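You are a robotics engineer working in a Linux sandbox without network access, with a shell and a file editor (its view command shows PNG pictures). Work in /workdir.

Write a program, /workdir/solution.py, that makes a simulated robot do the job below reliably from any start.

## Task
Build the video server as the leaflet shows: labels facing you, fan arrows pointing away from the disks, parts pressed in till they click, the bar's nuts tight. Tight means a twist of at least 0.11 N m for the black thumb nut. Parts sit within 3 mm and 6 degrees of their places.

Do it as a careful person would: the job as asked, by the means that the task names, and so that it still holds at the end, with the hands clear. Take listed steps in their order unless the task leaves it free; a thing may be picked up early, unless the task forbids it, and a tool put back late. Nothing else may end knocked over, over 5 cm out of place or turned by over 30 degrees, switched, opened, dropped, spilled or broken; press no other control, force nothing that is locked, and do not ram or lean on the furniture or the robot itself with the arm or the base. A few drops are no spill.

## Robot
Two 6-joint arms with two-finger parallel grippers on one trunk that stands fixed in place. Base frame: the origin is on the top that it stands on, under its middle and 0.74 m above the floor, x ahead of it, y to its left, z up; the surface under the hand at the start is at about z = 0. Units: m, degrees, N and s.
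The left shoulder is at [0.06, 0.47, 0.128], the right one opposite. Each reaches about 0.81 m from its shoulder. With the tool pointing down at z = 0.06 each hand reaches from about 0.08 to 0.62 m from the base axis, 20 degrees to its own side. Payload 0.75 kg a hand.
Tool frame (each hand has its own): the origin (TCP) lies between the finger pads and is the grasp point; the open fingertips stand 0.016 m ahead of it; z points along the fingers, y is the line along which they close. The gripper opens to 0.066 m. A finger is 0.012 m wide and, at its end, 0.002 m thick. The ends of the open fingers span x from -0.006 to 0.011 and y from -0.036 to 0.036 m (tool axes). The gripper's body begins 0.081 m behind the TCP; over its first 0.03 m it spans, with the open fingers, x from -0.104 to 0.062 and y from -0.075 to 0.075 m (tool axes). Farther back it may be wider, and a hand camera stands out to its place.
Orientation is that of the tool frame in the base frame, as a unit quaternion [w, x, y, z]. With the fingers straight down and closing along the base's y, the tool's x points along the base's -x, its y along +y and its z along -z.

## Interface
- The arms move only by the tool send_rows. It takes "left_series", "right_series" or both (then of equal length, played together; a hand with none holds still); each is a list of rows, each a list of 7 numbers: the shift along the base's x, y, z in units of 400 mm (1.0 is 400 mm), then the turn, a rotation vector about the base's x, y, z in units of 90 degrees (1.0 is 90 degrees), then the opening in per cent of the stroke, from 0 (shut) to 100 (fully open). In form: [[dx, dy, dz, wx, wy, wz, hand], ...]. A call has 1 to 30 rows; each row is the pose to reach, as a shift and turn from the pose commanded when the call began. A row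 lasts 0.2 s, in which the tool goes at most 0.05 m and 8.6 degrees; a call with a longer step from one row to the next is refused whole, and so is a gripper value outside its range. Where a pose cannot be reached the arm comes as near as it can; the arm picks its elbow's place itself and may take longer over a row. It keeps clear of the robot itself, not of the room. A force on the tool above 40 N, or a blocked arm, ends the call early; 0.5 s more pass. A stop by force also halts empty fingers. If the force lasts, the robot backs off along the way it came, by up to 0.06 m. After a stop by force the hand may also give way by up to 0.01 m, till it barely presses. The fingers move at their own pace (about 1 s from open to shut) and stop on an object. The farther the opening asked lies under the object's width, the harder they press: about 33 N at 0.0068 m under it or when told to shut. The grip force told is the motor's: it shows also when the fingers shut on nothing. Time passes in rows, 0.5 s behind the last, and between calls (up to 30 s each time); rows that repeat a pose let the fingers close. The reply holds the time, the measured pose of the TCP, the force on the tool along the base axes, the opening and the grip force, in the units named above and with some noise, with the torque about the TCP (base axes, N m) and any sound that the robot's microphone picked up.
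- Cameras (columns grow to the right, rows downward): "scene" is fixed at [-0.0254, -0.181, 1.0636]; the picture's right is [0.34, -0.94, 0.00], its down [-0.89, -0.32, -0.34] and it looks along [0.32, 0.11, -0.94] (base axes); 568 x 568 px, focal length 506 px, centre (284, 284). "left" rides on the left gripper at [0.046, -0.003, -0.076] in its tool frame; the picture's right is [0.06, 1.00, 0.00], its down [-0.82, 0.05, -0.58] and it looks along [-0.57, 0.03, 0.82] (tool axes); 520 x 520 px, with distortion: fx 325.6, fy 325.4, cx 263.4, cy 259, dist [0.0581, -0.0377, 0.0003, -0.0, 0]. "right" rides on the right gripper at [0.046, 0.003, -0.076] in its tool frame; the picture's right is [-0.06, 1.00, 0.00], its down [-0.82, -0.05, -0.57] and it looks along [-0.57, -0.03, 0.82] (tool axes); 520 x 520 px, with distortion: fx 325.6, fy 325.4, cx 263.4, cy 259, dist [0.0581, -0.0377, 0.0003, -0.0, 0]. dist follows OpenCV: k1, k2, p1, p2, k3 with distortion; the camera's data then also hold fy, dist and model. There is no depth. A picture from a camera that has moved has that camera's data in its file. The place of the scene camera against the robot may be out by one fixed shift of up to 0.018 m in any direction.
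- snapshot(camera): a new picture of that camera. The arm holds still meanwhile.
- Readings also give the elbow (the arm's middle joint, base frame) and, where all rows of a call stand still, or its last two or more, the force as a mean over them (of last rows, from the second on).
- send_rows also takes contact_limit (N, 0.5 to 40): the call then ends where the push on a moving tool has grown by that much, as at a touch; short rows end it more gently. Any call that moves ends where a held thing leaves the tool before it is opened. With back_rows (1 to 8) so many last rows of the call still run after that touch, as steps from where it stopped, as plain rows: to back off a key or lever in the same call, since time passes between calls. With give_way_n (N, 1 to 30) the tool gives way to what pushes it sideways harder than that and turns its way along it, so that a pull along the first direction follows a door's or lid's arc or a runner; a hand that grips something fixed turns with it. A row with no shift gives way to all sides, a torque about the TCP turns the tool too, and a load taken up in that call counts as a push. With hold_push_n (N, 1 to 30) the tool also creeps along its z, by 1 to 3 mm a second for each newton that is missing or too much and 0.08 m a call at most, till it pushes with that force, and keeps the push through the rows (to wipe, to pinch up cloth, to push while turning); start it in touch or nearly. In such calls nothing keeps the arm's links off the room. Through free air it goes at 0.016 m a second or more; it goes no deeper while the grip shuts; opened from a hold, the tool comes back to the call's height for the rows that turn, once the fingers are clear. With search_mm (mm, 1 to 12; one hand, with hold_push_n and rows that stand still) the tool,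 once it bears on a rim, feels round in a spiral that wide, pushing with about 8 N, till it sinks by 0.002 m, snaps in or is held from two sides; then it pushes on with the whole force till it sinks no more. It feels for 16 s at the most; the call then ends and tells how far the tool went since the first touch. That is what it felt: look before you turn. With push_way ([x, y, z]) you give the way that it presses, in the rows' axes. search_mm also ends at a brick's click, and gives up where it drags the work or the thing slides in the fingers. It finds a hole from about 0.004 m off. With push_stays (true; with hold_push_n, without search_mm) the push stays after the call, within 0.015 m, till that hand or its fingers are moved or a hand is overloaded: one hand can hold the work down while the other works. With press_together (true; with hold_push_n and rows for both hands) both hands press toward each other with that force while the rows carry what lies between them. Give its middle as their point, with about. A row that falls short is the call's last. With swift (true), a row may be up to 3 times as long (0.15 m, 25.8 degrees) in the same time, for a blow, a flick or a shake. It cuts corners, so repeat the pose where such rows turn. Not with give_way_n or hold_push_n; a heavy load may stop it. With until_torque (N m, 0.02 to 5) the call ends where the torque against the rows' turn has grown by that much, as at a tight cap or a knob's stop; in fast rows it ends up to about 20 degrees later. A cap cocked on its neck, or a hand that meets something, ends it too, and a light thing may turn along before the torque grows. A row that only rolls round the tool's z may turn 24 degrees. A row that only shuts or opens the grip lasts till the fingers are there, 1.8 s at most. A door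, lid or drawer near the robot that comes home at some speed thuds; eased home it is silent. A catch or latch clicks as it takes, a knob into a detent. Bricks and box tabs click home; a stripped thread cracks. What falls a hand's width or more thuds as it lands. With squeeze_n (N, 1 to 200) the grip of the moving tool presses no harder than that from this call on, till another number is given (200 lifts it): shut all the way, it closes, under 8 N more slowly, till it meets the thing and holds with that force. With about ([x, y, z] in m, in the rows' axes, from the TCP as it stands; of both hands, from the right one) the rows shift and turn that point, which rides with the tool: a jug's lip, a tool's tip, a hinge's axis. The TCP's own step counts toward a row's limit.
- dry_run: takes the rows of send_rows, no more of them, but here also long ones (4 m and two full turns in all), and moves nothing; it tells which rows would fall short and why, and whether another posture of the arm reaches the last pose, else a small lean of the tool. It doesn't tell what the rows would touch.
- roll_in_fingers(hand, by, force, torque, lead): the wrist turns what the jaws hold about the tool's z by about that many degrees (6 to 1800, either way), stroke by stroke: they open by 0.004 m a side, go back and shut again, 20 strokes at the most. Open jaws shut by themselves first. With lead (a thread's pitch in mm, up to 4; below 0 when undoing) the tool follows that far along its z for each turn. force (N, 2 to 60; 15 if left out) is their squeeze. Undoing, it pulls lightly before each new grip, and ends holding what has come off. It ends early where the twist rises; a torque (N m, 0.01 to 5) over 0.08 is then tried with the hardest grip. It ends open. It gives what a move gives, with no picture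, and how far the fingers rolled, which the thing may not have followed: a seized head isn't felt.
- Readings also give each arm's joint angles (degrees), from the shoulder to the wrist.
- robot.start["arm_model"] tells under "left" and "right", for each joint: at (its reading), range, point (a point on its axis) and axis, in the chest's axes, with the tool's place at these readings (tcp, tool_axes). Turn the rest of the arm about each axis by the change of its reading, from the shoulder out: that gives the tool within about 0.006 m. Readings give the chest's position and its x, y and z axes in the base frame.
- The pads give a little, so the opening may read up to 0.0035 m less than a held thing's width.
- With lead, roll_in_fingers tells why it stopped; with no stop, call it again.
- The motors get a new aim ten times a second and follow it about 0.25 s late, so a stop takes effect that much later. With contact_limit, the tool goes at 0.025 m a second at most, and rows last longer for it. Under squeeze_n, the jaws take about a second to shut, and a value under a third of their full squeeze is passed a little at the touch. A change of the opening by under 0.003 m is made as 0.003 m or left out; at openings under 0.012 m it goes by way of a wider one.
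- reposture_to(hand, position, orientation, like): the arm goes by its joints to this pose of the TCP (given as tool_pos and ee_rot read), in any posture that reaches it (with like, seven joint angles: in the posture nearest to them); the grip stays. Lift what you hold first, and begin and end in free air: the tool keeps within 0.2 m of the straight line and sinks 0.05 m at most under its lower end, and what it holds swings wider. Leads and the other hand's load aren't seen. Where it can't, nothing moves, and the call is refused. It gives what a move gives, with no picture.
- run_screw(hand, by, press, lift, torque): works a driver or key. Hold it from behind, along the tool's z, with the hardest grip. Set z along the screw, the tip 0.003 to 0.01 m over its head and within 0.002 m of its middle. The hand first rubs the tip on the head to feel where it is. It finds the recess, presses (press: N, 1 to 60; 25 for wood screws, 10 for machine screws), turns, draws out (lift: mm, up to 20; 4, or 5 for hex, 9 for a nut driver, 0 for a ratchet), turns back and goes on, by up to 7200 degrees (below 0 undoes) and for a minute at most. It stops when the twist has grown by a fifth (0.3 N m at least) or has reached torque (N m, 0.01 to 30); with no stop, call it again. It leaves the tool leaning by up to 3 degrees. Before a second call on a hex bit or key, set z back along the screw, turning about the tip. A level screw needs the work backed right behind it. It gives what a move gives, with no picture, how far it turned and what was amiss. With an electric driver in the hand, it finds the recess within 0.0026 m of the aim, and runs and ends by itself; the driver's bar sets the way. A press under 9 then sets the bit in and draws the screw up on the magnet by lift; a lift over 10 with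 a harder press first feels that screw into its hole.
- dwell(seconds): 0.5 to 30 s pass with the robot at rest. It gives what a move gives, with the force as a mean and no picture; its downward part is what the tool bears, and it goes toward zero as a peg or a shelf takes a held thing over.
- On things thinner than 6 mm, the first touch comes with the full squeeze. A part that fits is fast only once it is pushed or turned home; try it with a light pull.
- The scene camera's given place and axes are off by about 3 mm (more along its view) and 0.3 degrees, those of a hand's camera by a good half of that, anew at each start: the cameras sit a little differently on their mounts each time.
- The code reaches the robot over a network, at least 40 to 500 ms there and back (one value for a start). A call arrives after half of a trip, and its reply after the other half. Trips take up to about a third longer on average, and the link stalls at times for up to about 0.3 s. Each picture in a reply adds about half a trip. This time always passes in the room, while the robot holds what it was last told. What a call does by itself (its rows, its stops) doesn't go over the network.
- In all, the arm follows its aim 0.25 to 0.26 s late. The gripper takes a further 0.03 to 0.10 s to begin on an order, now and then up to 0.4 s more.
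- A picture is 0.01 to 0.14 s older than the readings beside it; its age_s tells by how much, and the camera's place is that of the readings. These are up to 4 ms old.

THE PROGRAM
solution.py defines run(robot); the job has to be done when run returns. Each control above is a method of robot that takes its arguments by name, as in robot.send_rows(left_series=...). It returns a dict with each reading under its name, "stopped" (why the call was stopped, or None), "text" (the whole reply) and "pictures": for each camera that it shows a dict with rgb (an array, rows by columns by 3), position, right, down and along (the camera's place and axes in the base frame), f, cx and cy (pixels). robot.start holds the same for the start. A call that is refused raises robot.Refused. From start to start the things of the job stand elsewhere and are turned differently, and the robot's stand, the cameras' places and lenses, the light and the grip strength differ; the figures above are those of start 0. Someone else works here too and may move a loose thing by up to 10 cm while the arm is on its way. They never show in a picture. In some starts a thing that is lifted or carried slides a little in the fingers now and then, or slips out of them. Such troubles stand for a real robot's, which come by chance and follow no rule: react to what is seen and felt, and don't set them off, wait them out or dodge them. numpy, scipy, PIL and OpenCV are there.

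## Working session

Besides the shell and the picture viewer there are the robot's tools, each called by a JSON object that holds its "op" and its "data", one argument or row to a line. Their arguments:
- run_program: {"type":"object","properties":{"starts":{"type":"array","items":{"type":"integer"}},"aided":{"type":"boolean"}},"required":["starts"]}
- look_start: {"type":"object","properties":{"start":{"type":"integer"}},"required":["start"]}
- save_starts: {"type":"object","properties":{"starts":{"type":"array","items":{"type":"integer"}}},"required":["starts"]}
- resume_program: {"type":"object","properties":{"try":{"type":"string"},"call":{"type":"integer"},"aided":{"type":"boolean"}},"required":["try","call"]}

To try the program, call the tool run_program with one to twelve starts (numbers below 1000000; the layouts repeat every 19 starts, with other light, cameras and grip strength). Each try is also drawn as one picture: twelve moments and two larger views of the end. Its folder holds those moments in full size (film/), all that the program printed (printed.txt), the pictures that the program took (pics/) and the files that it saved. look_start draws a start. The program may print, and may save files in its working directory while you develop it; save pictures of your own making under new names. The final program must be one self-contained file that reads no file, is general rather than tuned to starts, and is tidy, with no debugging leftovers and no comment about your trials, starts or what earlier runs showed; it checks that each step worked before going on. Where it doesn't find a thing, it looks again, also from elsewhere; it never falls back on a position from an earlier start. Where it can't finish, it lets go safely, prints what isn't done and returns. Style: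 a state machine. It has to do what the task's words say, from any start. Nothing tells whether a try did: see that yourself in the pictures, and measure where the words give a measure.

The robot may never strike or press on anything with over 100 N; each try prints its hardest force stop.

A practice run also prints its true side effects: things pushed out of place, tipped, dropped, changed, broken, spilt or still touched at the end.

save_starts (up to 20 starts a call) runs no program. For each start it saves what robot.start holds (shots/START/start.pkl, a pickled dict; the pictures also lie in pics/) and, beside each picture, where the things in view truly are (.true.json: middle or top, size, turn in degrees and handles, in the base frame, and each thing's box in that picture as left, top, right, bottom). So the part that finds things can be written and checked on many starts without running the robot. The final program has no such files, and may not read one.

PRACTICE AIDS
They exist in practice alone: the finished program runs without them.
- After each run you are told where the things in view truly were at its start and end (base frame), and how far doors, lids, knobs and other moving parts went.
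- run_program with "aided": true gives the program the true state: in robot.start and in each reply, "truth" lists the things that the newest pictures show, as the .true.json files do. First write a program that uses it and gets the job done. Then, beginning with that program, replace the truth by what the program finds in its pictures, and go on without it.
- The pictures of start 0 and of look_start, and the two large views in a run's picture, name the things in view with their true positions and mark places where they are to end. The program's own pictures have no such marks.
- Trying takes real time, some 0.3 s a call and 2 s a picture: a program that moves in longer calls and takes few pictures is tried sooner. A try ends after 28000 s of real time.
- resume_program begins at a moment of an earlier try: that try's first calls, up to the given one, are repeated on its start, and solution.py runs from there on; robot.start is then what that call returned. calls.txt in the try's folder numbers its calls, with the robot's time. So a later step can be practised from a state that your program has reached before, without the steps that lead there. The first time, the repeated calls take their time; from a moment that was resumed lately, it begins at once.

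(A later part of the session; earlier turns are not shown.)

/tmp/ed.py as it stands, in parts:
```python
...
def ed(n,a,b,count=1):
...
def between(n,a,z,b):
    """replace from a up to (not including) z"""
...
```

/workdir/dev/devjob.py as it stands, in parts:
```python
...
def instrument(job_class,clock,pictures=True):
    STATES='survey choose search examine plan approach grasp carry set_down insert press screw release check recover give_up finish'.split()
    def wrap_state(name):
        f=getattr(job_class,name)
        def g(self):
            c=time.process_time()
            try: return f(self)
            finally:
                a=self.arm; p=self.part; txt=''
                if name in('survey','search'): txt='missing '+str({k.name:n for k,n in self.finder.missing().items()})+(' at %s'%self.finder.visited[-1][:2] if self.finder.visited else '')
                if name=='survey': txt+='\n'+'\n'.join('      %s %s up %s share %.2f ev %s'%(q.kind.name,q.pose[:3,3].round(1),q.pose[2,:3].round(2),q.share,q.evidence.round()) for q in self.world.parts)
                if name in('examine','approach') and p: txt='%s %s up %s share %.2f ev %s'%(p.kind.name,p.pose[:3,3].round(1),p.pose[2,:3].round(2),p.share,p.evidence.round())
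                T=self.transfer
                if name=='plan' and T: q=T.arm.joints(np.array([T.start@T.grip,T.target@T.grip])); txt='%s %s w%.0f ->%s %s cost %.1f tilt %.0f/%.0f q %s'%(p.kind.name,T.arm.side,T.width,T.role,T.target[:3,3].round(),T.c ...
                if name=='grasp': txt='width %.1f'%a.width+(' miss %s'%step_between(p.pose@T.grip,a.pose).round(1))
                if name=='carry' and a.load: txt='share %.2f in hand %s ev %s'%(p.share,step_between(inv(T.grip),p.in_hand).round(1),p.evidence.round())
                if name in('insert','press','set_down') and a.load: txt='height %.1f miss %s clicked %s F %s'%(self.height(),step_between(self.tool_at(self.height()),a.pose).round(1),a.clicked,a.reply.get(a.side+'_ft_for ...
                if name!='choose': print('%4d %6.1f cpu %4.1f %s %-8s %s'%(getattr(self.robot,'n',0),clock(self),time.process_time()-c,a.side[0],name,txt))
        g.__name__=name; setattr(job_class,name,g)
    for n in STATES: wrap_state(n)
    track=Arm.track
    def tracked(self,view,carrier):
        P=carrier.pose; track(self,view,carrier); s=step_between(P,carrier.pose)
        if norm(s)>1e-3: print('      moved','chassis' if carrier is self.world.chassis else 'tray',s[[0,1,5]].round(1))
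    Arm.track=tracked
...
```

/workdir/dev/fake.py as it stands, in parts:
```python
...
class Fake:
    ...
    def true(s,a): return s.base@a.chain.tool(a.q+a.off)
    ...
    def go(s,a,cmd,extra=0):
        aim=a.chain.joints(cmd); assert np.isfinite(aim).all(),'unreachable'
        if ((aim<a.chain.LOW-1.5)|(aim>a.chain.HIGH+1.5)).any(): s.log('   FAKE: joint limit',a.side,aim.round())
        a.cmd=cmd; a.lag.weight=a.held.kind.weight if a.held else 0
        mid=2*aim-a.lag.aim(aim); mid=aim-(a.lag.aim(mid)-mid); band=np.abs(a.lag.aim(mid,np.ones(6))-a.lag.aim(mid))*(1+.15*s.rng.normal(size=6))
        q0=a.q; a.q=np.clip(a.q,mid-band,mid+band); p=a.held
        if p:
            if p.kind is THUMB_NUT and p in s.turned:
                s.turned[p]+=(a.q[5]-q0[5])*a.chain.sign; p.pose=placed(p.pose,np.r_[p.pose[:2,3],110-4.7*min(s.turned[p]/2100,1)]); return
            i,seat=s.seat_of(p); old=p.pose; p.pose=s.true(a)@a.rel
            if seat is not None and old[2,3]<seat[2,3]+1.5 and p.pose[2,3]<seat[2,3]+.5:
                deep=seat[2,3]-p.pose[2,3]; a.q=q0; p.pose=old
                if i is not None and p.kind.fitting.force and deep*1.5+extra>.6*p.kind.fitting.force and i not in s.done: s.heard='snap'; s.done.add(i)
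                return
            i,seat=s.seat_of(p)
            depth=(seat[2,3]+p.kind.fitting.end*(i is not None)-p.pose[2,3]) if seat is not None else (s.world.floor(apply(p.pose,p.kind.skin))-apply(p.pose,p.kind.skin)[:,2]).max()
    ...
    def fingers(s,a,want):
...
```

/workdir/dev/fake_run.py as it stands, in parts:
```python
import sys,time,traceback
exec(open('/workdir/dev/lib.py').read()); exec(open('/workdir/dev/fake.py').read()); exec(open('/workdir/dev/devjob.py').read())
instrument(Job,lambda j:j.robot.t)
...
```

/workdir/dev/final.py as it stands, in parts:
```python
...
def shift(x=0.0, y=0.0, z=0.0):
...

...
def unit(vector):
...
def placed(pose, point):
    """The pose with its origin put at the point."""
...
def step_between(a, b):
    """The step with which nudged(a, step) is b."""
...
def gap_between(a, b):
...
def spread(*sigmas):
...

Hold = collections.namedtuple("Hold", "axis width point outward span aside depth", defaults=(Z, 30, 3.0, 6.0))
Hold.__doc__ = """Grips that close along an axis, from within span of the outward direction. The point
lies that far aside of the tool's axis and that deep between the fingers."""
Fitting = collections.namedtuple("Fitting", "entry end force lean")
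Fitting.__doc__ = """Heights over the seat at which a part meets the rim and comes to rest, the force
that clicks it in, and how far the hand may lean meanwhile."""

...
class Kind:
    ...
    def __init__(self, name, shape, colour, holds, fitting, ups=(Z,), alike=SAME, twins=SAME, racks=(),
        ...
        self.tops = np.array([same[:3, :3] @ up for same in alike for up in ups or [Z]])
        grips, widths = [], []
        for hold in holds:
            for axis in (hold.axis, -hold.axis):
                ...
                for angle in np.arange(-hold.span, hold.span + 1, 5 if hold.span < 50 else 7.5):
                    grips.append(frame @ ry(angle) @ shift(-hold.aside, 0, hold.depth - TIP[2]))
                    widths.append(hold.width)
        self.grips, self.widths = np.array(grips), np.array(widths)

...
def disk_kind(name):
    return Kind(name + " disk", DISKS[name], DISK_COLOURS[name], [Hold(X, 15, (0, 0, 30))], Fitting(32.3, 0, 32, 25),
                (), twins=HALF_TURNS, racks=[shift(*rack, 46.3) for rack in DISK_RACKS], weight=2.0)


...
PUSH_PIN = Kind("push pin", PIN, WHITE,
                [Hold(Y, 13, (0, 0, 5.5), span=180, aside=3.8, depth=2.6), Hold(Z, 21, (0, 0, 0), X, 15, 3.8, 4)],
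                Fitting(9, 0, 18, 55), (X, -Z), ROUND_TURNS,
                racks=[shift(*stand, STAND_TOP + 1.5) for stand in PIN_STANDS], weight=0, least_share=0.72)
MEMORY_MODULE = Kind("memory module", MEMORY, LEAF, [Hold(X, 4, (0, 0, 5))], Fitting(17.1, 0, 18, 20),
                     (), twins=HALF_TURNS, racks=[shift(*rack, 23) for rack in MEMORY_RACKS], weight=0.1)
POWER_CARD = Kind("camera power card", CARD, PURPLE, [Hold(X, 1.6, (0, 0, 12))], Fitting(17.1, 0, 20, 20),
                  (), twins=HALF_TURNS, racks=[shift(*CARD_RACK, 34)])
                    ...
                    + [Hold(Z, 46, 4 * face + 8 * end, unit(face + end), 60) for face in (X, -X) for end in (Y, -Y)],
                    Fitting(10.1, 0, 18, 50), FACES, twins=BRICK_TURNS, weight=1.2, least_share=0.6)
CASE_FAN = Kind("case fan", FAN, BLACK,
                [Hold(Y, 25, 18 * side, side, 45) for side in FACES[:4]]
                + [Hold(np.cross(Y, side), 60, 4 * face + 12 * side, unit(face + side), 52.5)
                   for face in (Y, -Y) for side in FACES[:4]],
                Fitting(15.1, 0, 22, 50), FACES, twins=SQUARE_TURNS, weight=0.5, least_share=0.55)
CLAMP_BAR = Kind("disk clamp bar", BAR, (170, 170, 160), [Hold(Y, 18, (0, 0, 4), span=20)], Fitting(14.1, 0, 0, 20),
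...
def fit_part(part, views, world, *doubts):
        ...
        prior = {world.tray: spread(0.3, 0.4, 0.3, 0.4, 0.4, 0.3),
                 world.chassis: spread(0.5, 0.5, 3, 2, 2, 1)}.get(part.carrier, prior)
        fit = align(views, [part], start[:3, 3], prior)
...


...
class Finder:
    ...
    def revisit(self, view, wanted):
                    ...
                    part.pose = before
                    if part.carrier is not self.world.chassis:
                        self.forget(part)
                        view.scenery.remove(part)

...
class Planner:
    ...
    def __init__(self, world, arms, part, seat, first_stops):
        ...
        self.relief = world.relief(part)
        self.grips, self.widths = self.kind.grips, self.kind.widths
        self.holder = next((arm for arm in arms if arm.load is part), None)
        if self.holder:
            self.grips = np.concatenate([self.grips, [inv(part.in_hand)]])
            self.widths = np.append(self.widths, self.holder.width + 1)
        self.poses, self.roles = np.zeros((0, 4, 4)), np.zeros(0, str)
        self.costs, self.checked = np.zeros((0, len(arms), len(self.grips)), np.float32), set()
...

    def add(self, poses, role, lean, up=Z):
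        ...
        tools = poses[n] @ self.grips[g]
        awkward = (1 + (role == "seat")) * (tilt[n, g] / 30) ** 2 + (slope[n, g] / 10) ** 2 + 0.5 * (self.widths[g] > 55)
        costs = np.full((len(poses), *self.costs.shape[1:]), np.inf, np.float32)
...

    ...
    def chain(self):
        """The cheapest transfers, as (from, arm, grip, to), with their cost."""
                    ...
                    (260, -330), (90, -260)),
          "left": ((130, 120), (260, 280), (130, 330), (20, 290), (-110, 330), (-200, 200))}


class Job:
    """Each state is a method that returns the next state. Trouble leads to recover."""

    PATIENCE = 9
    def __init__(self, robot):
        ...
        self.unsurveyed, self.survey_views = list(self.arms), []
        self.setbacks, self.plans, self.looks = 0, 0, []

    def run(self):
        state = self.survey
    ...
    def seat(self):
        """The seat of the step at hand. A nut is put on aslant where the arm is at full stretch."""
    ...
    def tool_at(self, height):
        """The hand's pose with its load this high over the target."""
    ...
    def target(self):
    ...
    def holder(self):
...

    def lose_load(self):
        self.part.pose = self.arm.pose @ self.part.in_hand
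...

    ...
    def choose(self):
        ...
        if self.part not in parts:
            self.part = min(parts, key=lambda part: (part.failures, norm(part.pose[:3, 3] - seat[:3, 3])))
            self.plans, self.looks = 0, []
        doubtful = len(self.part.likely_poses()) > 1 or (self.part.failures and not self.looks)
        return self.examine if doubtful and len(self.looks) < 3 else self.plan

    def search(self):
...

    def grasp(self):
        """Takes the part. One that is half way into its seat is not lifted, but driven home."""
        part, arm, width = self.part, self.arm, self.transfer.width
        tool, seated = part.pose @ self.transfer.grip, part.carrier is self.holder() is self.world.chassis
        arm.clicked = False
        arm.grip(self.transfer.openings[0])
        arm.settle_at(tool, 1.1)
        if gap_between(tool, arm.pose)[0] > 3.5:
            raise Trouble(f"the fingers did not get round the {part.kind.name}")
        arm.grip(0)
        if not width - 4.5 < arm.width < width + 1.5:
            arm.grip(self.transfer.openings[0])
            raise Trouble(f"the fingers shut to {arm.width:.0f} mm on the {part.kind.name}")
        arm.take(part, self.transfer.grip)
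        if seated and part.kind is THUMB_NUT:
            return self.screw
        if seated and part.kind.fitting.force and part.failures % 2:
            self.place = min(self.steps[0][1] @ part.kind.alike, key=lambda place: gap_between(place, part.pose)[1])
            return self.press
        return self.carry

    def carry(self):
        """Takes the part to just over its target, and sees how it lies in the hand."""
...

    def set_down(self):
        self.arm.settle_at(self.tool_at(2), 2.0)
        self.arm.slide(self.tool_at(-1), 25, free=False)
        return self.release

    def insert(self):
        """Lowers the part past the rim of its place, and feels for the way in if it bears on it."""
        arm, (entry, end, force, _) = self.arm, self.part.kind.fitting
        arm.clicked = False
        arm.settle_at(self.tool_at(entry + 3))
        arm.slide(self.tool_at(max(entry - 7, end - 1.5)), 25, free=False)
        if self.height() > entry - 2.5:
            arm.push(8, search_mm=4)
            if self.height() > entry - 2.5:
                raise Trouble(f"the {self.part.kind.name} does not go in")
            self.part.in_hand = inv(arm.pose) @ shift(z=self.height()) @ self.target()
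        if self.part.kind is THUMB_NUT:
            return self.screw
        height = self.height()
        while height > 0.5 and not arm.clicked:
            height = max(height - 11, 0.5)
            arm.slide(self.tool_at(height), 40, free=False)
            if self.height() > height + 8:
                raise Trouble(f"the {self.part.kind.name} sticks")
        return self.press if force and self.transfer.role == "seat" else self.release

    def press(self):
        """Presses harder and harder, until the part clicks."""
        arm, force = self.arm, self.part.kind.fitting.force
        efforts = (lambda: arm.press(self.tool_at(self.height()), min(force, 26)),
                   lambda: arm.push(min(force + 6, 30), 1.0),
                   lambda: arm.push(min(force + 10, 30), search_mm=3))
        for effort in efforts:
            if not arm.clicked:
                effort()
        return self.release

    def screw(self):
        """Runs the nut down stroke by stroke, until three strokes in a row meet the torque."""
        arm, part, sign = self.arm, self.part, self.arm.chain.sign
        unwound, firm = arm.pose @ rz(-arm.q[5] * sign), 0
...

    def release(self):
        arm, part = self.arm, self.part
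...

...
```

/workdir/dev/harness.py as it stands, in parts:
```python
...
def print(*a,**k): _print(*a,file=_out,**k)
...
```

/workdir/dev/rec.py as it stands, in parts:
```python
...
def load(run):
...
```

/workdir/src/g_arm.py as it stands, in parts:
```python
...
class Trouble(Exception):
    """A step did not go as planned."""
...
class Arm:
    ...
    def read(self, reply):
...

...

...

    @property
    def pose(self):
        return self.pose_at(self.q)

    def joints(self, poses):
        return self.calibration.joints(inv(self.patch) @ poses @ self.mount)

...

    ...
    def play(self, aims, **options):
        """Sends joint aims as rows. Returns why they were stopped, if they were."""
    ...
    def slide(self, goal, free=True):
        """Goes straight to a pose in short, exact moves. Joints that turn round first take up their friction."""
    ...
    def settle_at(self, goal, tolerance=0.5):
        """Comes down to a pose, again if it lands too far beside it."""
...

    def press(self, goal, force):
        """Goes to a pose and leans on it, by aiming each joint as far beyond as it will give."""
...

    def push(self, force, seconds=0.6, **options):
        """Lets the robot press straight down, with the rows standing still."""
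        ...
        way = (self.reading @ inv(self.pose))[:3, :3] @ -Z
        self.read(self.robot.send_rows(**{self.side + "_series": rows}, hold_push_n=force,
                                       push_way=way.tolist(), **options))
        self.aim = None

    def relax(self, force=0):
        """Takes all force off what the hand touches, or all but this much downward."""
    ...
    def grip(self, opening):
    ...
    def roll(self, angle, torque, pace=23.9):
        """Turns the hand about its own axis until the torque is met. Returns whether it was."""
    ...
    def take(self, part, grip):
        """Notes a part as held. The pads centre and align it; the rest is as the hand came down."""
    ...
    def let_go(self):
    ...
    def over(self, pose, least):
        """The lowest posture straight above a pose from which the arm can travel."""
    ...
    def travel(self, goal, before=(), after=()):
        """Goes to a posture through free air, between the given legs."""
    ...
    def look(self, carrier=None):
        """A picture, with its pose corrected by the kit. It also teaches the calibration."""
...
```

```bash
cd /workdir; cat /tmp/ed.py; cat > /tmp/e1.py <<'E'
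exec(open('/tmp/ed.py').read())
# kinds
ed('h','''Hold = collections.namedtuple("Hold", "axis width point outward span aside depth", defaults=(Z, 30, 3.0, 6.0))
Hold.__doc__ = """Grips that close along an axis, from within span of the outward direction. The point
lies that far aside of the tool's axis and that deep between the fingers."""
Fitting = collections.namedtuple("Fitting", "entry end force lean")
Fitting.__doc__ = """Heights over the seat at which a part meets the rim and comes to rest, the force
that clicks it in, and how far the hand may lean meanwhile."""''',
'''Hold = collections.namedtuple("Hold", "axis width point outward span aside depth cost", defaults=(Z, 30, 3.0, 6.0, 0))
Hold.__doc__ = """Grips that close along an axis, from within span of the outward direction. The point
lies that far aside of the tool's axis and that deep between the fingers."""
Fitting = collections.namedtuple("Fitting", "entry end force lean")
Fitting.__doc__ = """Heights over the seat at which a part meets the rim and rests unpressed, the force
that clicks it in, and how far the hand may lean meanwhile."""''')
ed('h','''        grips, widths = [], []
''','''        grips = []
''')
ed('h','''                    grips.append(frame @ ry(angle) @ shift(-hold.aside, 0, hold.depth - TIP[2]))
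                    widths.append(hold.width)
        self.grips, self.widths = np.array(grips), np.array(widths)''',
'''                    grips.append((frame @ ry(angle) @ shift(-hold.aside, 0, hold.depth - TIP[2]), hold.width, hold.cost))
        self.grips, self.widths, self.grip_costs = map(np.array, zip(*grips))''')
ed('h','Fitting(32.3, 0, 32, 25)','Fitting(32.3, 2.1, 32, 25)')
ed('h','''                [Hold(Y, 13, (0, 0, 5.5), span=180, aside=3.8, depth=2.6), Hold(Z, 21, (0, 0, 0), X, 15, 3.8, 4)],
                Fitting(9, 0, 18, 55)''','''                [Hold(Y, 13, (0, 0, 5.5), Z, 180, 3.8, 2.6), Hold(Y, 13, (0, 0, 2.5), X, 10, 3.8, 2.6, cost=1),
                 Hold(Z, 21, (0, 0, 0), X, 15, 3.8, 4), Hold(Z, 12, (5.6, 0, 4.5), X, 0, 3.8, 2.6, cost=8)],
                Fitting(9, 4.5, 18, 55)''')
ed('h','Fitting(17.1, 0, 18, 20)','Fitting(17.1, 5.8, 18, 20)')
ed('h','Fitting(17.1, 0, 20, 20)','Fitting(17.1, 6.2, 20, 20)')
ed('h','Fitting(10.1, 0, 18, 50)','Fitting(10.1, 5.6, 18, 50)')
ed('h','Fitting(15.1, 0, 22, 50)','Fitting(15.1, 0.9, 22, 50)')
ed('h','unit(face + side), 52.5)','unit(face + side), 52.5, cost=0.5)')
# planner
ed('j','''        self.grips, self.widths = self.kind.grips, self.kind.widths
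''','''        self.grips, self.widths, self.grip_costs = self.kind.grips, self.kind.widths, self.kind.grip_costs
''')
ed('j','''            self.widths = np.append(self.widths, self.holder.width + 1)
''','''            self.widths, self.grip_costs = np.append(self.widths, self.holder.width + 1), np.append(self.grip_costs, 0)
''')
ed('j',''' + (slope[n, g] / 10) ** 2 + 0.5 * (self.widths[g] > 55)''',''' + (slope[n, g] / 10) ** 2 + self.grip_costs[g]''')
# finder
ed('i','''                 world.chassis: spread(0.5, 0.5, 3, 2, 2, 1)}''','''                 world.chassis: spread(doubt / 2, doubt / 2, 2 + doubt, 1 + doubt, 1 + doubt, doubt)}''')
ed('i','''                    if part.carrier is not self.world.chassis:
''','''                    if part.carrier is not self.world.chassis or part.failures > 3:
''')
# arm
ed('g','''    def joints(self, poses):
        return self.calibration''','''    @property
    def twist(self):
        return self.q[5] * self.chain.sign

    def joints(self, poses):
        return self.calibration''')
# job
ed('k','''          "left": ((130, 120), (260, 280), (130, 330), (20, 290), (-110, 330), (-200, 200))}
''','''          "left": ((130, 120), (260, 280), (130, 330), (20, 290), (-110, 330), (-200, 200))}

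# Where a part that bears on a rim is tried next: along the pads, in which it may have slid, and across them.
PROBES = 1.1 * np.array(sorted(((along, across) for along in range(-4, 5) for across in (0, -1, 1)
                                if abs(along) < 3 or not across), key=lambda probe: norm(probe * np.array([1, 1.2]))))
''')
ed('k','''        self.setbacks, self.plans, self.looks = 0, 0, []
''','''        self.setbacks, self.plans, self.looks = 0, 0, []
        self.unwound, self.strokes, self.firm = None, 0, 0
''')
ed('k','''    def lose_load(self):''','''    def nut_grip(self):
        """The hand's pose round a nut on its stud, wound back for a stroke. A firm nut is taken off centre."""
        twist, aside = (-30, 2.5) if self.firm else (-WIND, 0.5)
        return placed(self.unwound @ rz(twist), self.seat()[:3, 3] + 5.2 * Z) @ shift(-aside, 0, -10), twist

    def lose_load(self):''')
ed('k','''            self.part = min(parts, key=lambda part: (part.failures, norm(part.pose[:3, 3] - seat[:3, 3])))
''','''            self.part = min(parts, key=lambda part: (part.carrier is not self.world.chassis, part.failures,
                                                     norm(part.pose[:3, 3] - seat[:3, 3])))
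''')
ed('k','''        return self.examine if doubtful and len(self.looks) < 3 else self.plan
''','''        if doubtful and len(self.looks) < 3:
            return self.examine
        return self.return_to_nut if kind is THUMB_NUT and self.part.carrier else self.plan
''')
between('k','    def grasp(self):','    def carry(self):','''    def grasp(self):
        """Takes the part. One that stands straight in its seat is not lifted at first, but pressed again."""
        part, arm, width = self.part, self.arm, self.transfer.width
        tool, seated = part.pose @ self.transfer.grip, part.carrier is self.holder() is self.world.chassis
        arm.clicked = False
        arm.grip(self.transfer.openings[0])
        arm.settle_at(tool, 0.7)
        if gap_between(tool, arm.pose)[0] > 3:
            raise Trouble(f"the fingers did not get round the {part.kind.name}")
        arm.grip(0)
        if not width - 4.5 < arm.width < width + 1.5:
            arm.grip(self.transfer.openings[0])
            raise Trouble(f"the fingers shut to {arm.width:.0f} mm on the {part.kind.name}")
        arm.take(part, self.transfer.grip)
        gap, angle = gap_between(self.target(), part.pose)
        if seated and part.kind.fitting.force and part.failures % 2 and gap < part.kind.fitting.end + 2 and angle < 2:
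            return self.press
        return self.carry

''')
between('k','    def set_down(self):','    def release(self):','''    def set_down(self):
        self.arm.slide(self.tool_at(-1), free=False)
        return self.release

    def insert(self):
        """Lowers the part gently past the rim of its place. While it bears on the rim, it is tried a little aside."""
        arm, (entry, end, _, _), place = self.arm, self.part.kind.fitting, self.place
        across = unit((inv(self.holder().pose) @ arm.pose)[:3, 1] * [1, 1, 0])
        arm.clicked = False
        for probe in PROBES:
            self.place = shift(*probe @ [np.cross(across, Z), across]) @ place
            arm.settle_at(self.tool_at(entry + 2.5))
            arm.slide(self.tool_at(max(entry - 4, end - 0.5)), free=False)
            if self.height() < entry - 2.3:
                return self.screw if self.part.kind is THUMB_NUT else self.lower
            arm.slide(self.tool_at(entry + 5), free=False)
        raise Trouble(f"the {self.part.kind.name} does not go in")

    def lower(self):
        """Lets the part down until it rests, which has to be at the right height."""
        arm, (_, end, force, _), height = self.arm, self.part.kind.fitting, self.height()
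        if self.transfer.role == "rack":
            end = force = 0
        while height > end - 1.5 and not arm.clicked:
            height = max(height - 9, end - 1.5)
            arm.slide(self.tool_at(height), free=False)
            if self.height() > height + 5:
                break
        if not arm.clicked and abs(self.height() - end) > 2.3 + 0.7 * self.part.failures:
            raise Trouble(f"the {self.part.kind.name} stops {self.height():.0f} mm over its place")
        return self.press if force else self.release

    def press(self):
        """Presses on the part, and once more harder if it does not click."""
        arm, force = self.arm, self.part.kind.fitting.force
        if not arm.clicked:
            arm.press(self.tool_at(self.height()), min(force, 26))
        if not arm.clicked:
            arm.push(min(force + 6, 30), 1.0)
        return self.release

    def screw(self):
        """One stroke on the nut. It is tight once three strokes in a row meet the torque."""
        arm, part, before = self.arm, self.part, self.arm.twist
        if arm.load:
            self.unwound, self.strokes, self.firm = arm.pose @ rz(-before), 0, 0
        met = arm.roll(WIND - before, *((0.2, 8) if self.firm else (0.16, 23.9)))
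        self.firm = self.firm + 1 if met and arm.twist - before < 30 else int(met)
        self.strokes += 1
        if arm.load:
            arm.let_go()
            part.pose, part.carrier = self.world.chassis.pose @ self.steps[0][1], self.world.chassis
        if self.firm == 3:
            return self.release
        if self.strokes == 16:
            raise Trouble("the nut does not get tight")
        arm.grip(30)
        arm.slide(shift(z=8) @ arm.pose, free=False)
        arm.roll(self.nut_grip()[1] - arm.twist, 5)
        return self.regrip

    def return_to_nut(self):
        """A nut that is on its stud is never lifted again."""
        arm, self.strokes, self.firm = self.use(self.transfer.arm), 0, 0
        arm.travel(arm.over(self.nut_grip()[0], 20))
        arm.grip(30)
        return self.regrip

    def regrip(self):
        arm = self.arm
        arm.look(self.world.chassis)
        arm.settle_at(self.nut_grip()[0], 1.0)
        arm.grip(0)
        if not 15 < arm.width < 24:
            raise Trouble("the fingers missed the nut")
        arm.relax(2)
        return self.screw

''')
E
python /tmp/e1.py; sed -i "s/insert press screw release/insert lower press screw return_to_nut regrip release/; s/if name in('insert','press','set_down') and a.load: txt=/if name in('insert','lower','press','set_down') and a.load: txt='aside %s '%(self.target()-T.target)[:2,3].round(1)+/" dev/devjob.py; python - <<'E'
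s=open('/workdir/dev/devjob.py').read()
s=s.replace("                if name!='choose'","                if name=='screw': txt='twist %.0f firm %d width %.1f'%(a.twist,self.firm,a.width)\n                if name=='regrip': txt='miss %s width %.1f'%(step_between(self.nut_grip()[0],a.pose).round(1),a.width)\n                if name!='choose'")
open('/workdir/dev/devjob.py','w').write(s)
E
cat /tmp/fs.sh; cat dev/fake_run.py
```

```text
import glob
def ed(n,a,b,count=1):
    f=glob.glob(f'/workdir/src/{n}_*.py')[0]; t=open(f).read(); assert t.count(a)==count,(n,t.count(a),a[:60]); open(f,'w').write(t.replace(a,b))
def between(n,a,z,b):
    """replace from a up to (not including) z"""
    f=glob.glob(f'/workdir/src/{n}_*.py')[0]; t=open(f).read(); assert t.count(a)==1,(n,t.count(a),a[:60]); i=t.index(a); j=t.index(z,i+len(a)) if z else len(t); open(f,'w').write(t[:i]+b+t[j:])
#!/bin/bash
# summary of fake runs
cd /workdir; python -W error::RuntimeWarning dev/fake_run.py $1 > /tmp/f1.txt 2>&1 & python -W error::RuntimeWarning dev/fake_run.py $2 > /tmp/f2.txt 2>&1; wait
cat /tmp/f1.txt /tmp/f2.txt | grep -a "=== end\|Trouble\|Error\|File \|in something\|joint limit\|NOT\|not found\|moved" | cut -c1-170 | uniq -c
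import sys,time,traceback
exec(open('/workdir/dev/lib.py').read()); exec(open('/workdir/dev/fake.py').read()); exec(open('/workdir/dev/devjob.py').read())
instrument(Job,lambda j:j.robot.t)
for s in map(int,sys.argv[1:]):
    print('=== start',s); R=Fake(s); t0=time.process_time(); job=Job(R)
    try: job.run()
    except Exception: print(traceback.format_exc())
    print('=== end',s,'sim %.0f cpu %.0f rss %.0f done %d setbacks %d'%(R.t,time.process_time()-t0-R.cpu,rss(),len(R.done),job.setbacks))
```

```bash
cd /workdir; cat > /tmp/e2.py <<'E'
exec(open('/tmp/ed.py').read())
between('g','    def press(self, goal, force):','    def push(self','''    def press(self, force):
        """Leans straight down, by aiming each joint as far beyond as it will give."""
        give = self.lag.give(self.q, -force)
        side = np.where(np.abs(give) > 0.3, np.sign(give), self.lag.side)
        shares = [*np.linspace(0, 1, 3 + int(force / 5)), 1, 1]
        self.play([self.lag.aim(self.q, side) + share * give for share in shares])

''')
ed('g','''    def push(self, force, seconds=0.6, **options):''','''    def push(self, force, seconds=0.6):''')
ed('g','''**{self.side + "_series": rows}, hold_push_n=force,
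                                       push_way=way.tolist(), **options))''','''**{self.side + "_series": rows}, hold_push_n=force, push_way=way.tolist()))''')
ed('k','''        gap, angle = gap_between(self.target(), part.pose)
        if seated and part.kind.fitting.force and part.failures % 2 and gap < part.kind.fitting.end + 2 and angle < 2:
            return self.press
        return self.carry
''','''        straight = part.pose[2, 2] > np.cos(rad(2)) and self.height() < part.kind.fitting.end + 2
        return self.press if seated and straight and part.kind.fitting.force and part.failures % 2 else self.carry
''')
between('k','    def insert(self):','    def press(self):','''    def insert(self):
        """Lowers the part gently past the rim of its place. While it bears on the rim, it is tried a little aside."""
        arm, part, in_hand, (entry, end, _, _) = self.arm, self.part, self.part.in_hand, self.part.kind.fitting
        across = unit(arm.pose[:3, 1] * [1, 1, 0])
        arm.clicked = False
        for probe in PROBES @ [np.cross(across, Z), across] @ arm.pose[:3, :3]:
            part.in_hand = shift(*probe) @ in_hand
            arm.settle_at(self.tool_at(entry + 2.5))
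            arm.slide(self.tool_at(max(entry - 4, end - 0.5)), free=False)
            if self.height() < entry - 2.3:
                return self.screw if part.kind is THUMB_NUT else self.lower
            arm.slide(self.tool_at(entry + 5), free=False)
        part.in_hand = in_hand
        raise Trouble(f"the {part.kind.name} does not go in")

    def lower(self):
        """Lets the part down until it rests, which has to be at the right height."""
        arm, (_, end, force, _), start = self.arm, self.part.kind.fitting, self.height()
        if self.transfer.role == "rack":
            end = force = 0
        for height in np.linspace(start, end - 1.5, 2 + int(max(start - end, 0) / 10))[1:]:
            arm.slide(self.tool_at(height), free=False)
            if self.height() > height + 5:
                break
        if not arm.clicked and abs(self.height() - end) > 2.3 + 0.7 * self.part.failures:
            raise Trouble(f"the {self.part.kind.name} stops {self.height():.0f} mm over its place")
        return self.press if force else self.release

''')
ed('k','arm.press(self.tool_at(self.height()), min(force, 26))','arm.press(min(force, 26))')
E
python /tmp/e2.py; sed -i "s/txt='aside %s '%(self.target()-T.target)\[:2,3\].round(1)+/txt=/" dev/devjob.py; /tmp/fs.sh "0 1" "3 5"; sed -n 1,60p /tmp/f1.txt | cut -c1-170
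```

```text
      1    FAKE: hand in something by 2.1 at [ 142. -114.   23.]
      1    FAKE: hand in something by 1.3 at [ -67. -127.   43.]
      1 Trouble in check: the push pin has not clicked
      3 Trouble in grasp: the fingers shut to 21 mm on the push pin
      1    FAKE: hand in something by 1.3 at [ -66. -127.   43.]
      1    FAKE: hand in something by 7.9 at [ -66. -126.   36.]
      1 Trouble in check: the push pin has not clicked
      3 Trouble in grasp: the fingers shut to 21 mm on the push pin
      1 The push pin was not found.
      1 === end 0 sim 440 cpu 20 rss 253 done 1 setbacks 8
      1    FAKE: hand in something by 4.1 at [ -67. -127.   40.]
      1    FAKE: hand in something by 2.2 at [-20. -93.  38.]
      1 Trouble in check: the memory module has not clicked
      9 Trouble in plan: no grip takes the memory module to its seat
      1 === end 1 sim 294 cpu 14 rss 253 done 3 setbacks 10
      1    FAKE: hand in something by 5.1 at [ -67. -127.   39.]
      1 Trouble in check: the push pin has not clicked
      3 Trouble in grasp: the fingers shut to 21 mm on the push pin
      1    FAKE: hand in something by 8.5 at [ -67. -128.   39.]
      1 The push pin was not found.
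      1 === end 3 sim 395 cpu 17 rss 252 done 2 setbacks 0
      1    FAKE: hand in something by 2.2 at [ -66. -126.   42.]
      1 The push pin was not found.
      1 === end 5 sim 310 cpu 16 rss 263 done 2 setbacks 0
=== start 0
   0   48.0 cpu  9.8 l survey   missing {}
      memory module [ -13. -305.   23.] up [-0.  0.  1.] share 1.00 ev [32. -1.]
      memory module [ -55. -305.   23.] up [ 0. -0.  1.] share 1.00 ev [  0. -17.]
      camera power card [  32.  -309.9   34. ] up [-0. -0.  1.] share 0.84 ev [  0. -12.]
      red disk [ -5.  305.   46.3] up [-0. -0.  1.] share 0.84 ev [ 38. -75.]
      yellow disk [ 85.  305.   46.3] up [-0. -0.  1.] share 0.84 ev [ 56. -77.]
      green disk [-50.  305.   46.2] up [-0. -0.  1.] share 0.84 ev [ 37. -21.]
      blue disk [ 40.  305.   46.3] up [0. 0. 1.] share 0.84 ev [ 95. -46.]
      disk clamp bar [ 10.1 205.   20.1] up [-0.  0.  1.] share 0.84 ev [0.]
      power module [ 155.  -459.    12.9] up [ 1. -0.  0.] share 0.84 ev [   0. -200. -168. -415.]
      heat sink [ 130.  -204.9   22. ] up [-0.  0.  1.] share 0.82 ev [0.]
      case fan [ -72.  -386.1   19.4] up [ 0.   -0.98 -0.21] share 0.84 ev [ 26.  26. -69.  26.   0.   0. -91.   0.]
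      case fan [ 274.1 -331.    12.4] up [ 0. -1.  0.] share 0.84 ev [248. 103. 127. 127.  37.   0.   0. -28.]
      thumb nut [154.   -2.9  14. ] up [-0. -0.  1.] share 0.84 ev [0.]
      thumb nut [274.  266.    6.1] up [-0.  0.  1.] share 0.84 ev [0.]
      push pin [ 199.  -279.     6.6] up [ 1.  0. -0.] share 0.84 ev [0.]
      push pin [ 146.  -125.    14.4] up [ 1. -0.  0.] share 0.83 ev [0.]
   0   48.0 cpu  0.0 l plan     heat sink right w40 ->seat [-64. -90.  35.] cost 0.2 tilt 0/0 q [[38, 23, 98, 1, 62, -55], [69, 16, 106, 1, 60, -23]]
   0   54.5 cpu  0.3 r approach heat sink [ 130. -205.   22.] up [0. 0. 1.] share 0.99 ev [0.]
   0   60.4 cpu  0.0 r grasp    width 39.7 miss [ 0.3  0.4  0.6  0.1 -0.1  0. ]
   0   65.5 cpu  0.4 r carry    share 0.99 in hand [ 0.4  0.   0.6 -0.1  0.   0. ] ev [0.]
   0   71.4 cpu  0.0 r insert   height 1.5 miss [ 0.3  0.7  0.   0.2 -0.1 -0. ] clicked False F [0, 0, 0]
   0   72.3 cpu  0.0 r lower    height -0.0 miss [ 0.1  0.3  0.   0.1 -0.1  0. ] clicked False F [0, 0, 0]
   FAKE: heat sink let go in seat off 0.4 mm 0.1 deg 
   0   75.5 cpu  0.0 r release  
The heat sink is in.
   0   76.6 cpu  0.2 r check    
   0   76.6 cpu  0.3 r plan     push pin right w13 ->rack [ 135. -340.   19.] cost 20.1 tilt 45/45 q [[59, 55, 53, -35, 102, 128], [7, 39, 83, 24, 99, 30]]
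   0   84.9 cpu  0.2 r approach push pin [ 146.  -125.    14.5] up [1. 0. 0.] share 1.00 ev [0.]
   FAKE: hand in something by 2.1 at [ 142. -114.   23.]
   0   91.6 cpu  0.0 r grasp    width 12.5 miss [ 0.1  0.2  0.4  0.1 -0.  -0. ]
   0   97.3 cpu  0.2 r carry    share 0.99 in hand [ 0.1 -0.   0.4  0.   0.1 -0. ] ev [0.]
   0  101.5 cpu  0.0 r insert   height 4.2 miss [ 0.   0.2 -0.   0.   0.1  0. ] clicked False F [0, 0, 0]
   0  102.4 cpu  0.0 r lower    height 0.0 miss [ 0.2  0.2  0.   0.  -0.1 -0. ] clicked False F [0, 0, 0]
   FAKE: push pin let go in rack off 0.3 mm 0.3 deg 
   0  105.6 cpu  0.0 r release  
   0  105.6 cpu  0.0 r plan     push pin right w13 ->seat [ -64. -126.   30.] cost 1.6 tilt 0/0 q [[20, 14, 111, 1, 57, 2], [67, 11, 114, 1, 58, -26]]
   0  108.9 cpu  0.2 r approach push pin [ 135.3 -340.3   19.2] up [-0. -0.  1.] share 1.00 ev [0.]
   0  113.0 cpu  0.0 r grasp    width 12.3 miss [ 0.1  0.3  0.1  0.  -0.   0.1]
   0  118.3 cpu  0.3 r carry    share 1.00 in hand [ 0.2  0.  -0.  -0.  -0.  -0. ] ev [0.]
   0  120.0 cpu  0.0 r insert   height 6.1 miss [-0.   0.4  0.   0.2 -0.1  0. ] clicked False F [0, 0, 0]
   0  120.9 cpu  0.0 r lower    height 4.6 miss [ 0.   0.5  0.   0.1 -0.   0. ] clicked False F [0, 0, 0]
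   FAKE: hand in something by 1.3 at [ -67. -127.   43.]
   0  126.7 cpu  0.0 r press    height -11.1 miss [-2.2 -4.4 -0.1 -1.5  0.7 -0. ] clicked False F [0, 0, 0]
   FAKE: push pin put down, moves 4.0 mm 88.3 deg
   0  129.9 cpu  0.0 r release  
   0  131.0 cpu  0.2 r check    
Trouble in check: the push pin has not clicked
   0  133.2 cpu  0.0 r recover  
   0  134.9 cpu  0.2 r examine  push pin [ -64.2 -126.    29.8] up [-0. -0.  1.] share 0.21 ev [0.]
   0  134.9 cpu  0.1 r plan     push pin right w13 ->seat [ -64. -126.   30.] cost 3.1 tilt 0/0 q [[67, 11, 114, 1, 58, -26], [67, 11, 114, 1, 58, -26]]
   0  136.6 cpu  0.2 r approach push pin [ -64.2 -126.    29.8] up [-0. -0.  1.] share 0.14 ev [0.]
   0  140.7 cpu  0.1 r grasp    width 21.0 miss [-0.1 -0.1 -0.8 -0.1  0.1 -0. ]
Trouble in grasp: the fingers shut to 21 mm on the push pin
   0  143.1 cpu  0.0 r recover  
   0  145.0 cpu  0.2 r examine  push pin [ -64.2 -126.    29.8] up [-0. -0.  1.] share 0.22 ev [0.]
   0  145.0 cpu  0.1 r plan     push pin right w13 ->seat [ -64. -126.   30.] cost 3.1 tilt 0/0 q [[67, 11, 114, 1, 58, -26], [67, 11, 114, 1, 58, -26]]
   0  146.7 cpu  0.2 r approach push pin [ -64.2 -126.    29.8] up [-0. -0.  1.] share 0.17 ev [0.]
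   0  150.8 cpu  0.0 r grasp    width 21.0 miss [ 0.3  0.2  0.5  0.1 -0.1 -0.1]
```

```bash
cd /workdir; python - <<'E'
s=open('/workdir/dev/fake.py').read()
s=s.replace("""            if seat is not None and old[2,3]<seat[2,3]+1.5 and p.pose[2,3]<seat[2,3]+.5:
                deep=seat[2,3]-p.pose[2,3];""","""            rest=seat[2,3]+p.kind.fitting.end*(i is not None) if seat is not None else 0
            if seat is not None and old[2,3]<rest+.7 and p.pose[2,3]<rest and p.kind is not THUMB_NUT:
                deep=rest-p.pose[2,3];""")
open('/workdir/dev/fake.py','w').write(s)
E
/tmp/fs.sh "0 1" "3 5"
```

```text
      1 === end 0 sim 917 cpu 22 rss 363 done 16 setbacks 0
      1 === end 1 sim 841 cpu 19 rss 363 done 16 setbacks 0
      1 === end 3 sim 905 cpu 24 rss 374 done 16 setbacks 0
      1 The push pin was not found.
      1 === end 5 sim 311 cpu 16 rss 374 done 2 setbacks 0
```

```bash
cd /workdir; sed -n '/=== start 5/,$p' /tmp/f2.txt | cut -c1-150 | head -34; grep -h "push pin" shots/5/pics/*.true.json | head -3; python - <<'E'
import json,glob
for f in glob.glob('/workdir/shots/5/pics/*.true.json'):
    print(f,[(t['name'],t['centre']) for t in json.load(open(f))['things'] if 'pin' in t['name'] or 'bar' in t['name']])
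E
```

```text
=== start 5
   0   49.0 cpu 10.2 l survey   missing {'push pin': 1}
      memory module [ -13.  -304.9   22.9] up [-0. -0.  1.] share 1.00 ev [31. -4.]
      memory module [ -55.  -305.    22.9] up [-0. -0.  1.] share 0.84 ev [ 10. -12.]
      camera power card [  32.  -309.9   34. ] up [0. 0. 1.] share 0.99 ev [46.  0.]
      red disk [ -5.1 304.9  46. ] up [-0. -0.  1.] share 0.84 ev [ 37. -29.]
      yellow disk [ 85.  304.9  46.2] up [-0.  0.  1.] share 0.84 ev [ 55. -90.]
      green disk [-50.1 304.9  46.2] up [-0.  0.  1.] share 0.84 ev [ 37. -28.]
      blue disk [ 39.9 304.9  46.2] up [-0. -0.  1.] share 0.84 ev [ 56. -29.]
      disk clamp bar [ 10.  205.   20.1] up [0. 0. 1.] share 0.84 ev [0.]
      power module [-211. -353.   13.] up [ 1.  0. -0.] share 0.84 ev [  0. -41. -43. -98.]
      heat sink [ 130.  -204.9   22. ] up [-0. -0.  1.] share 0.81 ev [0.]
      case fan [ 252.  -283.    12.5] up [ 0. -1.  0.] share 0.84 ev [319. 111. 152. 152.  63.   0.   0. -36.]
      case fan [  37.  -412.9   12.6] up [-0. -1. -0.] share 0.84 ev [ 52.  52.   4.  52.   0.   0. -42.   0.]
      thumb nut [208.1 300.9   6.2] up [-0. -0.  1.] share 0.84 ev [0.]
      thumb nut [244.2 259.8   6.2] up [-0. -0.  1.] share 0.84 ev [0.]
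      push pin [133.9 -58.   14.6] up [ 1. -0.  0.] share 0.83 ev [0.]
   0   54.9 cpu  0.3 r search   missing {'push pin': 1} at [ 256. -540.]
   0   57.6 cpu  0.3 r search   missing {'push pin': 1} at [ -16. -530.]
   0   62.9 cpu  0.3 l search   missing {'push pin': 1} at [-64. 460.]
   0   69.0 cpu  0.4 r search   missing {'push pin': 1} at [-194.  -88.]
   0   75.9 cpu  0.3 l search   missing {'push pin': 1} at [294. 444.]
   0   82.0 cpu  0.4 r search   missing {'push pin': 1} at [-224. -282.]
   0   87.7 cpu  0.3 l search   missing {'push pin': 1} at [-96. 298.]
   0   90.4 cpu  0.3 l search   missing {'push pin': 1} at [-194.   56.]
   0   90.4 cpu  0.0 l plan     heat sink right w40 ->seat [-64. -90.  35.] cost 0.2 tilt 0/0 q [[42, 28, 89, 1, 65, -49], [71, 23, 94, 1, 65, -20]]
   0   97.7 cpu  0.3 r approach heat sink [ 130. -205.   22.] up [0. 0. 1.] share 0.99 ev [0.]
   0  103.6 cpu  0.0 r grasp    width 39.7 miss [ 0.4  0.3  0.4  0.1 -0.1  0. ]
   0  108.5 cpu  0.4 r carry    share 0.99 in hand [ 0.4  0.   0.5 -0.1 -0.1 -0. ] ev [0.]
   0  117.0 cpu  0.0 r insert   height 0.7 miss [ 0.2  0.3  0.   0.1 -0.  -0. ] clicked False F [0, 0, 0]
   0  117.8 cpu  0.0 r lower    height -0.0 miss [-0.1 -0.3 -0.  -0.1  0.  -0. ] clicked False F [0, 0, 0]
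   FAKE: heat sink let go in seat off 0.2 mm 0.1 deg 
   0  121.0 cpu  0.0 r release  
The heat sink is in.
{"time_s": 0.0, "things": [{"name": "disk clamp bar", "centre": [0.295, 0.235, 0.02], "size": [0.018, 0.186, 0.006], "yaw": -90.0, "tilt": 0, "foot_top_z": [0.017, 0.023], "box": [205, -7, 229, 117]}, {"name": "heat sink", "centre": [0.415, -0.175, 0.022], "size": [0.086, 0.04, 0.028], "yaw": -90.0, "tilt": 0, "foot_top_z": [0.008, 0.036]}, {"name": "red disk drive", "centre": [0.28, 0.335, 0.046], "size": [0.1, 0.015, 0.076], "yaw": -90.0, "tilt": 0, "foot_top_z": [0.009, 0.084]}, {"name": "yellow disk drive", "centre": [0.37, 0.335, 0.046], "size": [0.1, 0.015, 0.076], "yaw": -90.0, "tilt": 0, "foot_top_z": [0.009, 0.084], "box": [268, 90, 406, 138]}, {"name": "green disk drive", "centre": [0.235, 0.335, 0.046], "size": [0.1, 0.015, 0.076], "yaw": -90.0, "tilt": 0, "foot_top_z": [0.009, 0.084]}, {"name": "blue disk drive", "centre": [0.325, 0.335, 0.046], "size": [0.1, 0.015, 0.076], "yaw": -90.0, "tilt": 0, "foot_top_z": [0.009, 0.084], "box": [275, 25, 428, 69]}, {"name": "black thumb nut", "centre": [0.493, 0.331, 0.006], "size": [0.02, 0.019, 0.012], "yaw": 143.0, "tilt": 0, "foot_top_z": [0.0, 0.012], "box": [291, 209, 309, 229]}, {"name": "case fan", "centre": [0.322, -0.383, 0.017], "size": [0.025, 0.06, 0.06], "yaw": -90.0, "tilt": 93, "foot_top_z": [0.0, 0.034]}, {"name": "push pin", "centre": [0.419, -0.028, 0.015], "size": [0.013, 0.013, 0.021], "yaw": -98.0, "tilt": 90, "foot_top_z": [0.007, 0.023]}, {"name": "black thumb nut", "centre": [0.529, 0.29, 0.006], "size": [0.02, 0.019, 0.012], "yaw": -83.0, "tilt": 0, "foot_top_z": [0.0, 0.012], "box": [254, 233, 271, 252]}, {"name": "case fan", "centre": [0.537, -0.253, 0.013], "size": [0.025, 0.06, 0.06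], "yaw": -99.0, "tilt": 90, "foot_top_z": [0.0, 0.025]}, {"name": "memory module", "centre": [0.23, -0.275, 0.023], "size": [0.068, 0.004, 0.03], "yaw": -90.0, "tilt": 0, "foot_top_z": [0.008, 0.038]}, {"name": "memory module", "centre": [0.272, -0.275, 0.023], "size": [0.068, 0.004, 0.03], "yaw": -90.0, "tilt": 0, "foot_top_z": [0.008, 0.038]}, {"name": "camera power card", "centre": [0.317, -0.28, 0.034], "size": [0.092, 0.01, 0.052], "yaw": -90.0, "tilt": 0, "foot_top_z": [0.008, 0.06]}, {"name": "power module", "centre": [0.074, -0.323, 0.013], "size": [0.092, 0.026, 0.046], "yaw": -2.0, "tilt": 90, "foot_top_z": [0.0, 0.026]}, {"name": "video server chassis", "centre": [0.285, 0.033, 0.058], "size": [0.307, 0.202, 0.1], "yaw": -90.0, "tilt": 0, "foot_top_z": [0.008, 0.108], "box": [-3, -7, 166, 119]}]}
{"time_s": 0.0, "things": [{"name": "disk clamp bar", "centre": [0.295, 0.235, 0.02], "size": [0.018, 0.186, 0.006], "yaw": -90.0, "tilt": 0, "foot_top_z": [0.017, 0.023]}, {"name": "heat sink", "centre": [0.415, -0.175, 0.022], "size": [0.086, 0.04, 0.028], "yaw": -90.0, "tilt": 0, "foot_top_z": [0.008, 0.036], "box": [151, 197, 195, 240]}, {"name": "red disk drive", "centre": [0.28, 0.335, 0.046], "size": [0.1, 0.015, 0.076], "yaw": -90.0, "tilt": 0, "foot_top_z": [0.009, 0.084]}, {"name": "yellow disk drive", "centre": [0.37, 0.335, 0.046], "size": [0.1, 0.015, 0.076], "yaw": -90.0, "tilt": 0, "foot_top_z": [0.009, 0.084]}, {"name": "green disk drive", "centre": [0.235, 0.335, 0.046], "size": [0.1, 0.015, 0.076], "yaw": -90.0, "tilt": 0, "foot_top_z": [0.009, 0.084]}, {"name": "blue disk drive", "centre": [0.325, 0.335, 0.046], "size": [0.1, 0.015, 0.076], "yaw": -90.0, "tilt": 0, "foot_top_z": [0.009, 0.084]}, {"name": "black thumb nut", "centre": [0.493, 0.331,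 0.006], "size": [0.02, 0.019, 0.012], "yaw": 143.0, "tilt": 0, "foot_top_z": [0.0, 0.012]}, {"name": "case fan", "centre": [0.322, -0.383, 0.017], "size": [0.025, 0.06, 0.06], "yaw": -90.0, "tilt": 93, "foot_top_z": [0.0, 0.034]}, {"name": "push pin", "centre": [0.419, -0.028, 0.015], "size": [0.013, 0.013, 0.021], "yaw": -98.0, "tilt": 90, "foot_top_z": [0.007, 0.023], "box": [276, 200, 288, 220]}, {"name": "black thumb nut", "centre": [0.529, 0.29, 0.006], "size": [0.02, 0.019, 0.012], "yaw": -83.0, "tilt": 0, "foot_top_z": [0.0, 0.012]}, {"name": "case fan", "centre": [0.537, -0.253, 0.013], "size": [0.025, 0.06, 0.06], "yaw": -99.0, "tilt": 90, "foot_top_z": [0.0, 0.025], "box": [125, 273, 152, 316]}, {"name": "memory module", "centre": [0.23, -0.275, 0.023], "size": [0.068, 0.004, 0.03], "yaw": -90.0, "tilt": 0, "foot_top_z": [0.008, 0.038], "box": [-2, 24, 13, 31]}, {"name": "memory module", "centre": [0.272, -0.275, 0.023], "size": [0.068, 0.004, 0.03], "yaw": -90.0, "tilt": 0, "foot_top_z": [0.008, 0.038], "box": [-3, 81, 37, 90]}, {"name": "camera power card", "centre": [0.317, -0.28, 0.034], "size": [0.092, 0.01, 0.052], "yaw": -90.0, "tilt": 0, "foot_top_z": [0.008, 0.06], "box": [-3, 130, 63, 152]}, {"name": "power module", "centre": [0.074, -0.323, 0.013], "size": [0.092, 0.026, 0.046], "yaw": -2.0, "tilt": 90, "foot_top_z": [0.0, 0.026]}, {"name": "video server chassis", "centre": [0.285, 0.033, 0.058], "size": [0.307, 0.202, 0.1], "yaw": -90.0, "tilt": 0, "foot_top_z": [0.008, 0.108], "box": [137, -7, 530, 212]}]}
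{"time_s": 0.0, "things": [{"name": "disk clamp bar", "centre": [0.295, 0.235, 0.02], "size": [0.018, 0.186, 0.006], "yaw": -90.0, "tilt": 0, "foot_top_z": [0.017, 0.023], "box": [201, 336, 256, 369]}, {"name": "heat sink", "centre": [0.415, -0.175, 0.022], "size": [0.086, 0.04, 0.028], "yaw": -90.0, "tilt": 0, "foot_top_z": [0.008, 0.036], "box": [275, 260, 296, 278]}, {"name": "red disk drive", "centre": [0.28, 0.335, 0.046], "size": [0.1, 0.015, 0.076], "yaw": -90.0, "tilt": 0, "foot_top_z": [0.009, 0.084], "box": [189, 344, 221, 383]}, {"name": "yellow disk drive", "centre": [0.37, 0.335, 0.046], "size": [0.1, 0.015, 0.076], "yaw": -90.0, "tilt": 0, "foot_top_z": [0.009, 0.084], "box": [164, 331, 195, 369]}, {"name": "green disk drive", "centre": [0.235, 0.335, 0.046], "size": [0.1, 0.015, 0.076], "yaw": -90.0, "tilt": 0, "foot_top_z": [0.009, 0.084], "box": [203, 356, 224, 391]}, {"name": "blue disk drive", "centre": [0.325, 0.335, 0.046], "size": [0.1, 0.015, 0.076], "yaw": -90.0, "tilt": 0, "foot_top_z": [0.009, 0.084], "box": [176, 338, 208, 376]}, {"name": "black thumb nut", "centre": [0.493, 0.331, 0.006], "size": [0.02, 0.019, 0.012], "yaw": 143.0, "tilt": 0, "foot_top_z": [0.0, 0.012], "box": [146, 341, 154, 349]}, {"name": "case fan", "centre": [0.322, -0.383, 0.017], "size": [0.025, 0.06, 0.06], "yaw": -90.0, "tilt": 93, "foot_top_z": [0.0, 0.034], "box": [335, 243, 361, 260]}, {"name": "push pin", "centre": [0.419, -0.028, 0.015], "size": [0.013, 0.013, 0.021], "yaw": -98.0, "tilt": 90, "foot_top_z": [0.007, 0.023]}, {"name": "black thumb nut", "centre": [0.529, 0.29, 0.006], "size": [0.02, 0.019, 0.012], "yaw": -83.0, "tilt": 0, "foot_top_z": [0.0, 0.012], "box": [147, 329, 155, 337]}, {"name": "case fan", "centre": [0.537, -0.253, 0.013], "size": [0.025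, 0.06, 0.06], "yaw": -99.0, "tilt": 90, "foot_top_z": [0.0, 0.025], "box": [260, 238, 283, 257]}, {"name": "memory module", "centre": [0.23, -0.275, 0.023], "size": [0.068, 0.004, 0.03], "yaw": -90.0, "tilt": 0, "foot_top_z": [0.008, 0.038], "box": [347, 266, 360, 282]}, {"name": "memory module", "centre": [0.272, -0.275, 0.023], "size": [0.068, 0.004, 0.03], "yaw": -90.0, "tilt": 0, "foot_top_z": [0.008, 0.038], "box": [335, 261, 348, 277]}, {"name": "camera power card", "centre": [0.317, -0.28, 0.034], "size": [0.092, 0.01, 0.052], "yaw": -90.0, "tilt": 0, "foot_top_z": [0.008, 0.06], "box": [322, 248, 340, 273]}, {"name": "power module", "centre": [0.074, -0.323, 0.013], "size": [0.092, 0.026, 0.046], "yaw": -2.0, "tilt": 90, "foot_top_z": [0.0, 0.026], "box": [397, 279, 423, 301]}, {"name": "video server chassis", "centre": [0.285, 0.033, 0.058], "size": [0.307, 0.202, 0.1], "yaw": -90.0, "tilt": 0, "foot_top_z": [0.008, 0.108], "box": [214, 267, 337, 361]}]}
/workdir/shots/5/pics/000_scene.true.json [('disk clamp bar', [0.295, 0.235, 0.02]), ('push pin', [0.419, -0.028, 0.015])]
/workdir/shots/5/pics/000_right.true.json [('disk clamp bar', [0.295, 0.235, 0.02]), ('push pin', [0.419, -0.028, 0.015])]
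/workdir/shots/5/pics/000_left.true.json [('disk clamp bar', [0.295, 0.235, 0.02]), ('push pin', [0.419, -0.028, 0.015])]
```

```bash
cd /workdir; cat > /tmp/q.py <<'E'
exec(open('/workdir/dev/lib.py').read()); exec(open('/workdir/dev/fake.py').read())
R=Fake(5); print([(p.kind.name,p.pose[:3,3].round()) for p in R.world.parts if p.kind in(PUSH_PIN,HEAT_SINK)])
E
python /tmp/q.py; grep -h "push pin \[" runs/006_start5/out.txt | head -3
```

```text
[('heat sink', array([ 130., -205.,   22.])), ('push pin', array([134., -58.,  15.])), ('push pin', array([ 129., -342.,   15.]))]grep: runs/006_start5/out.txt: No such file or directory
```

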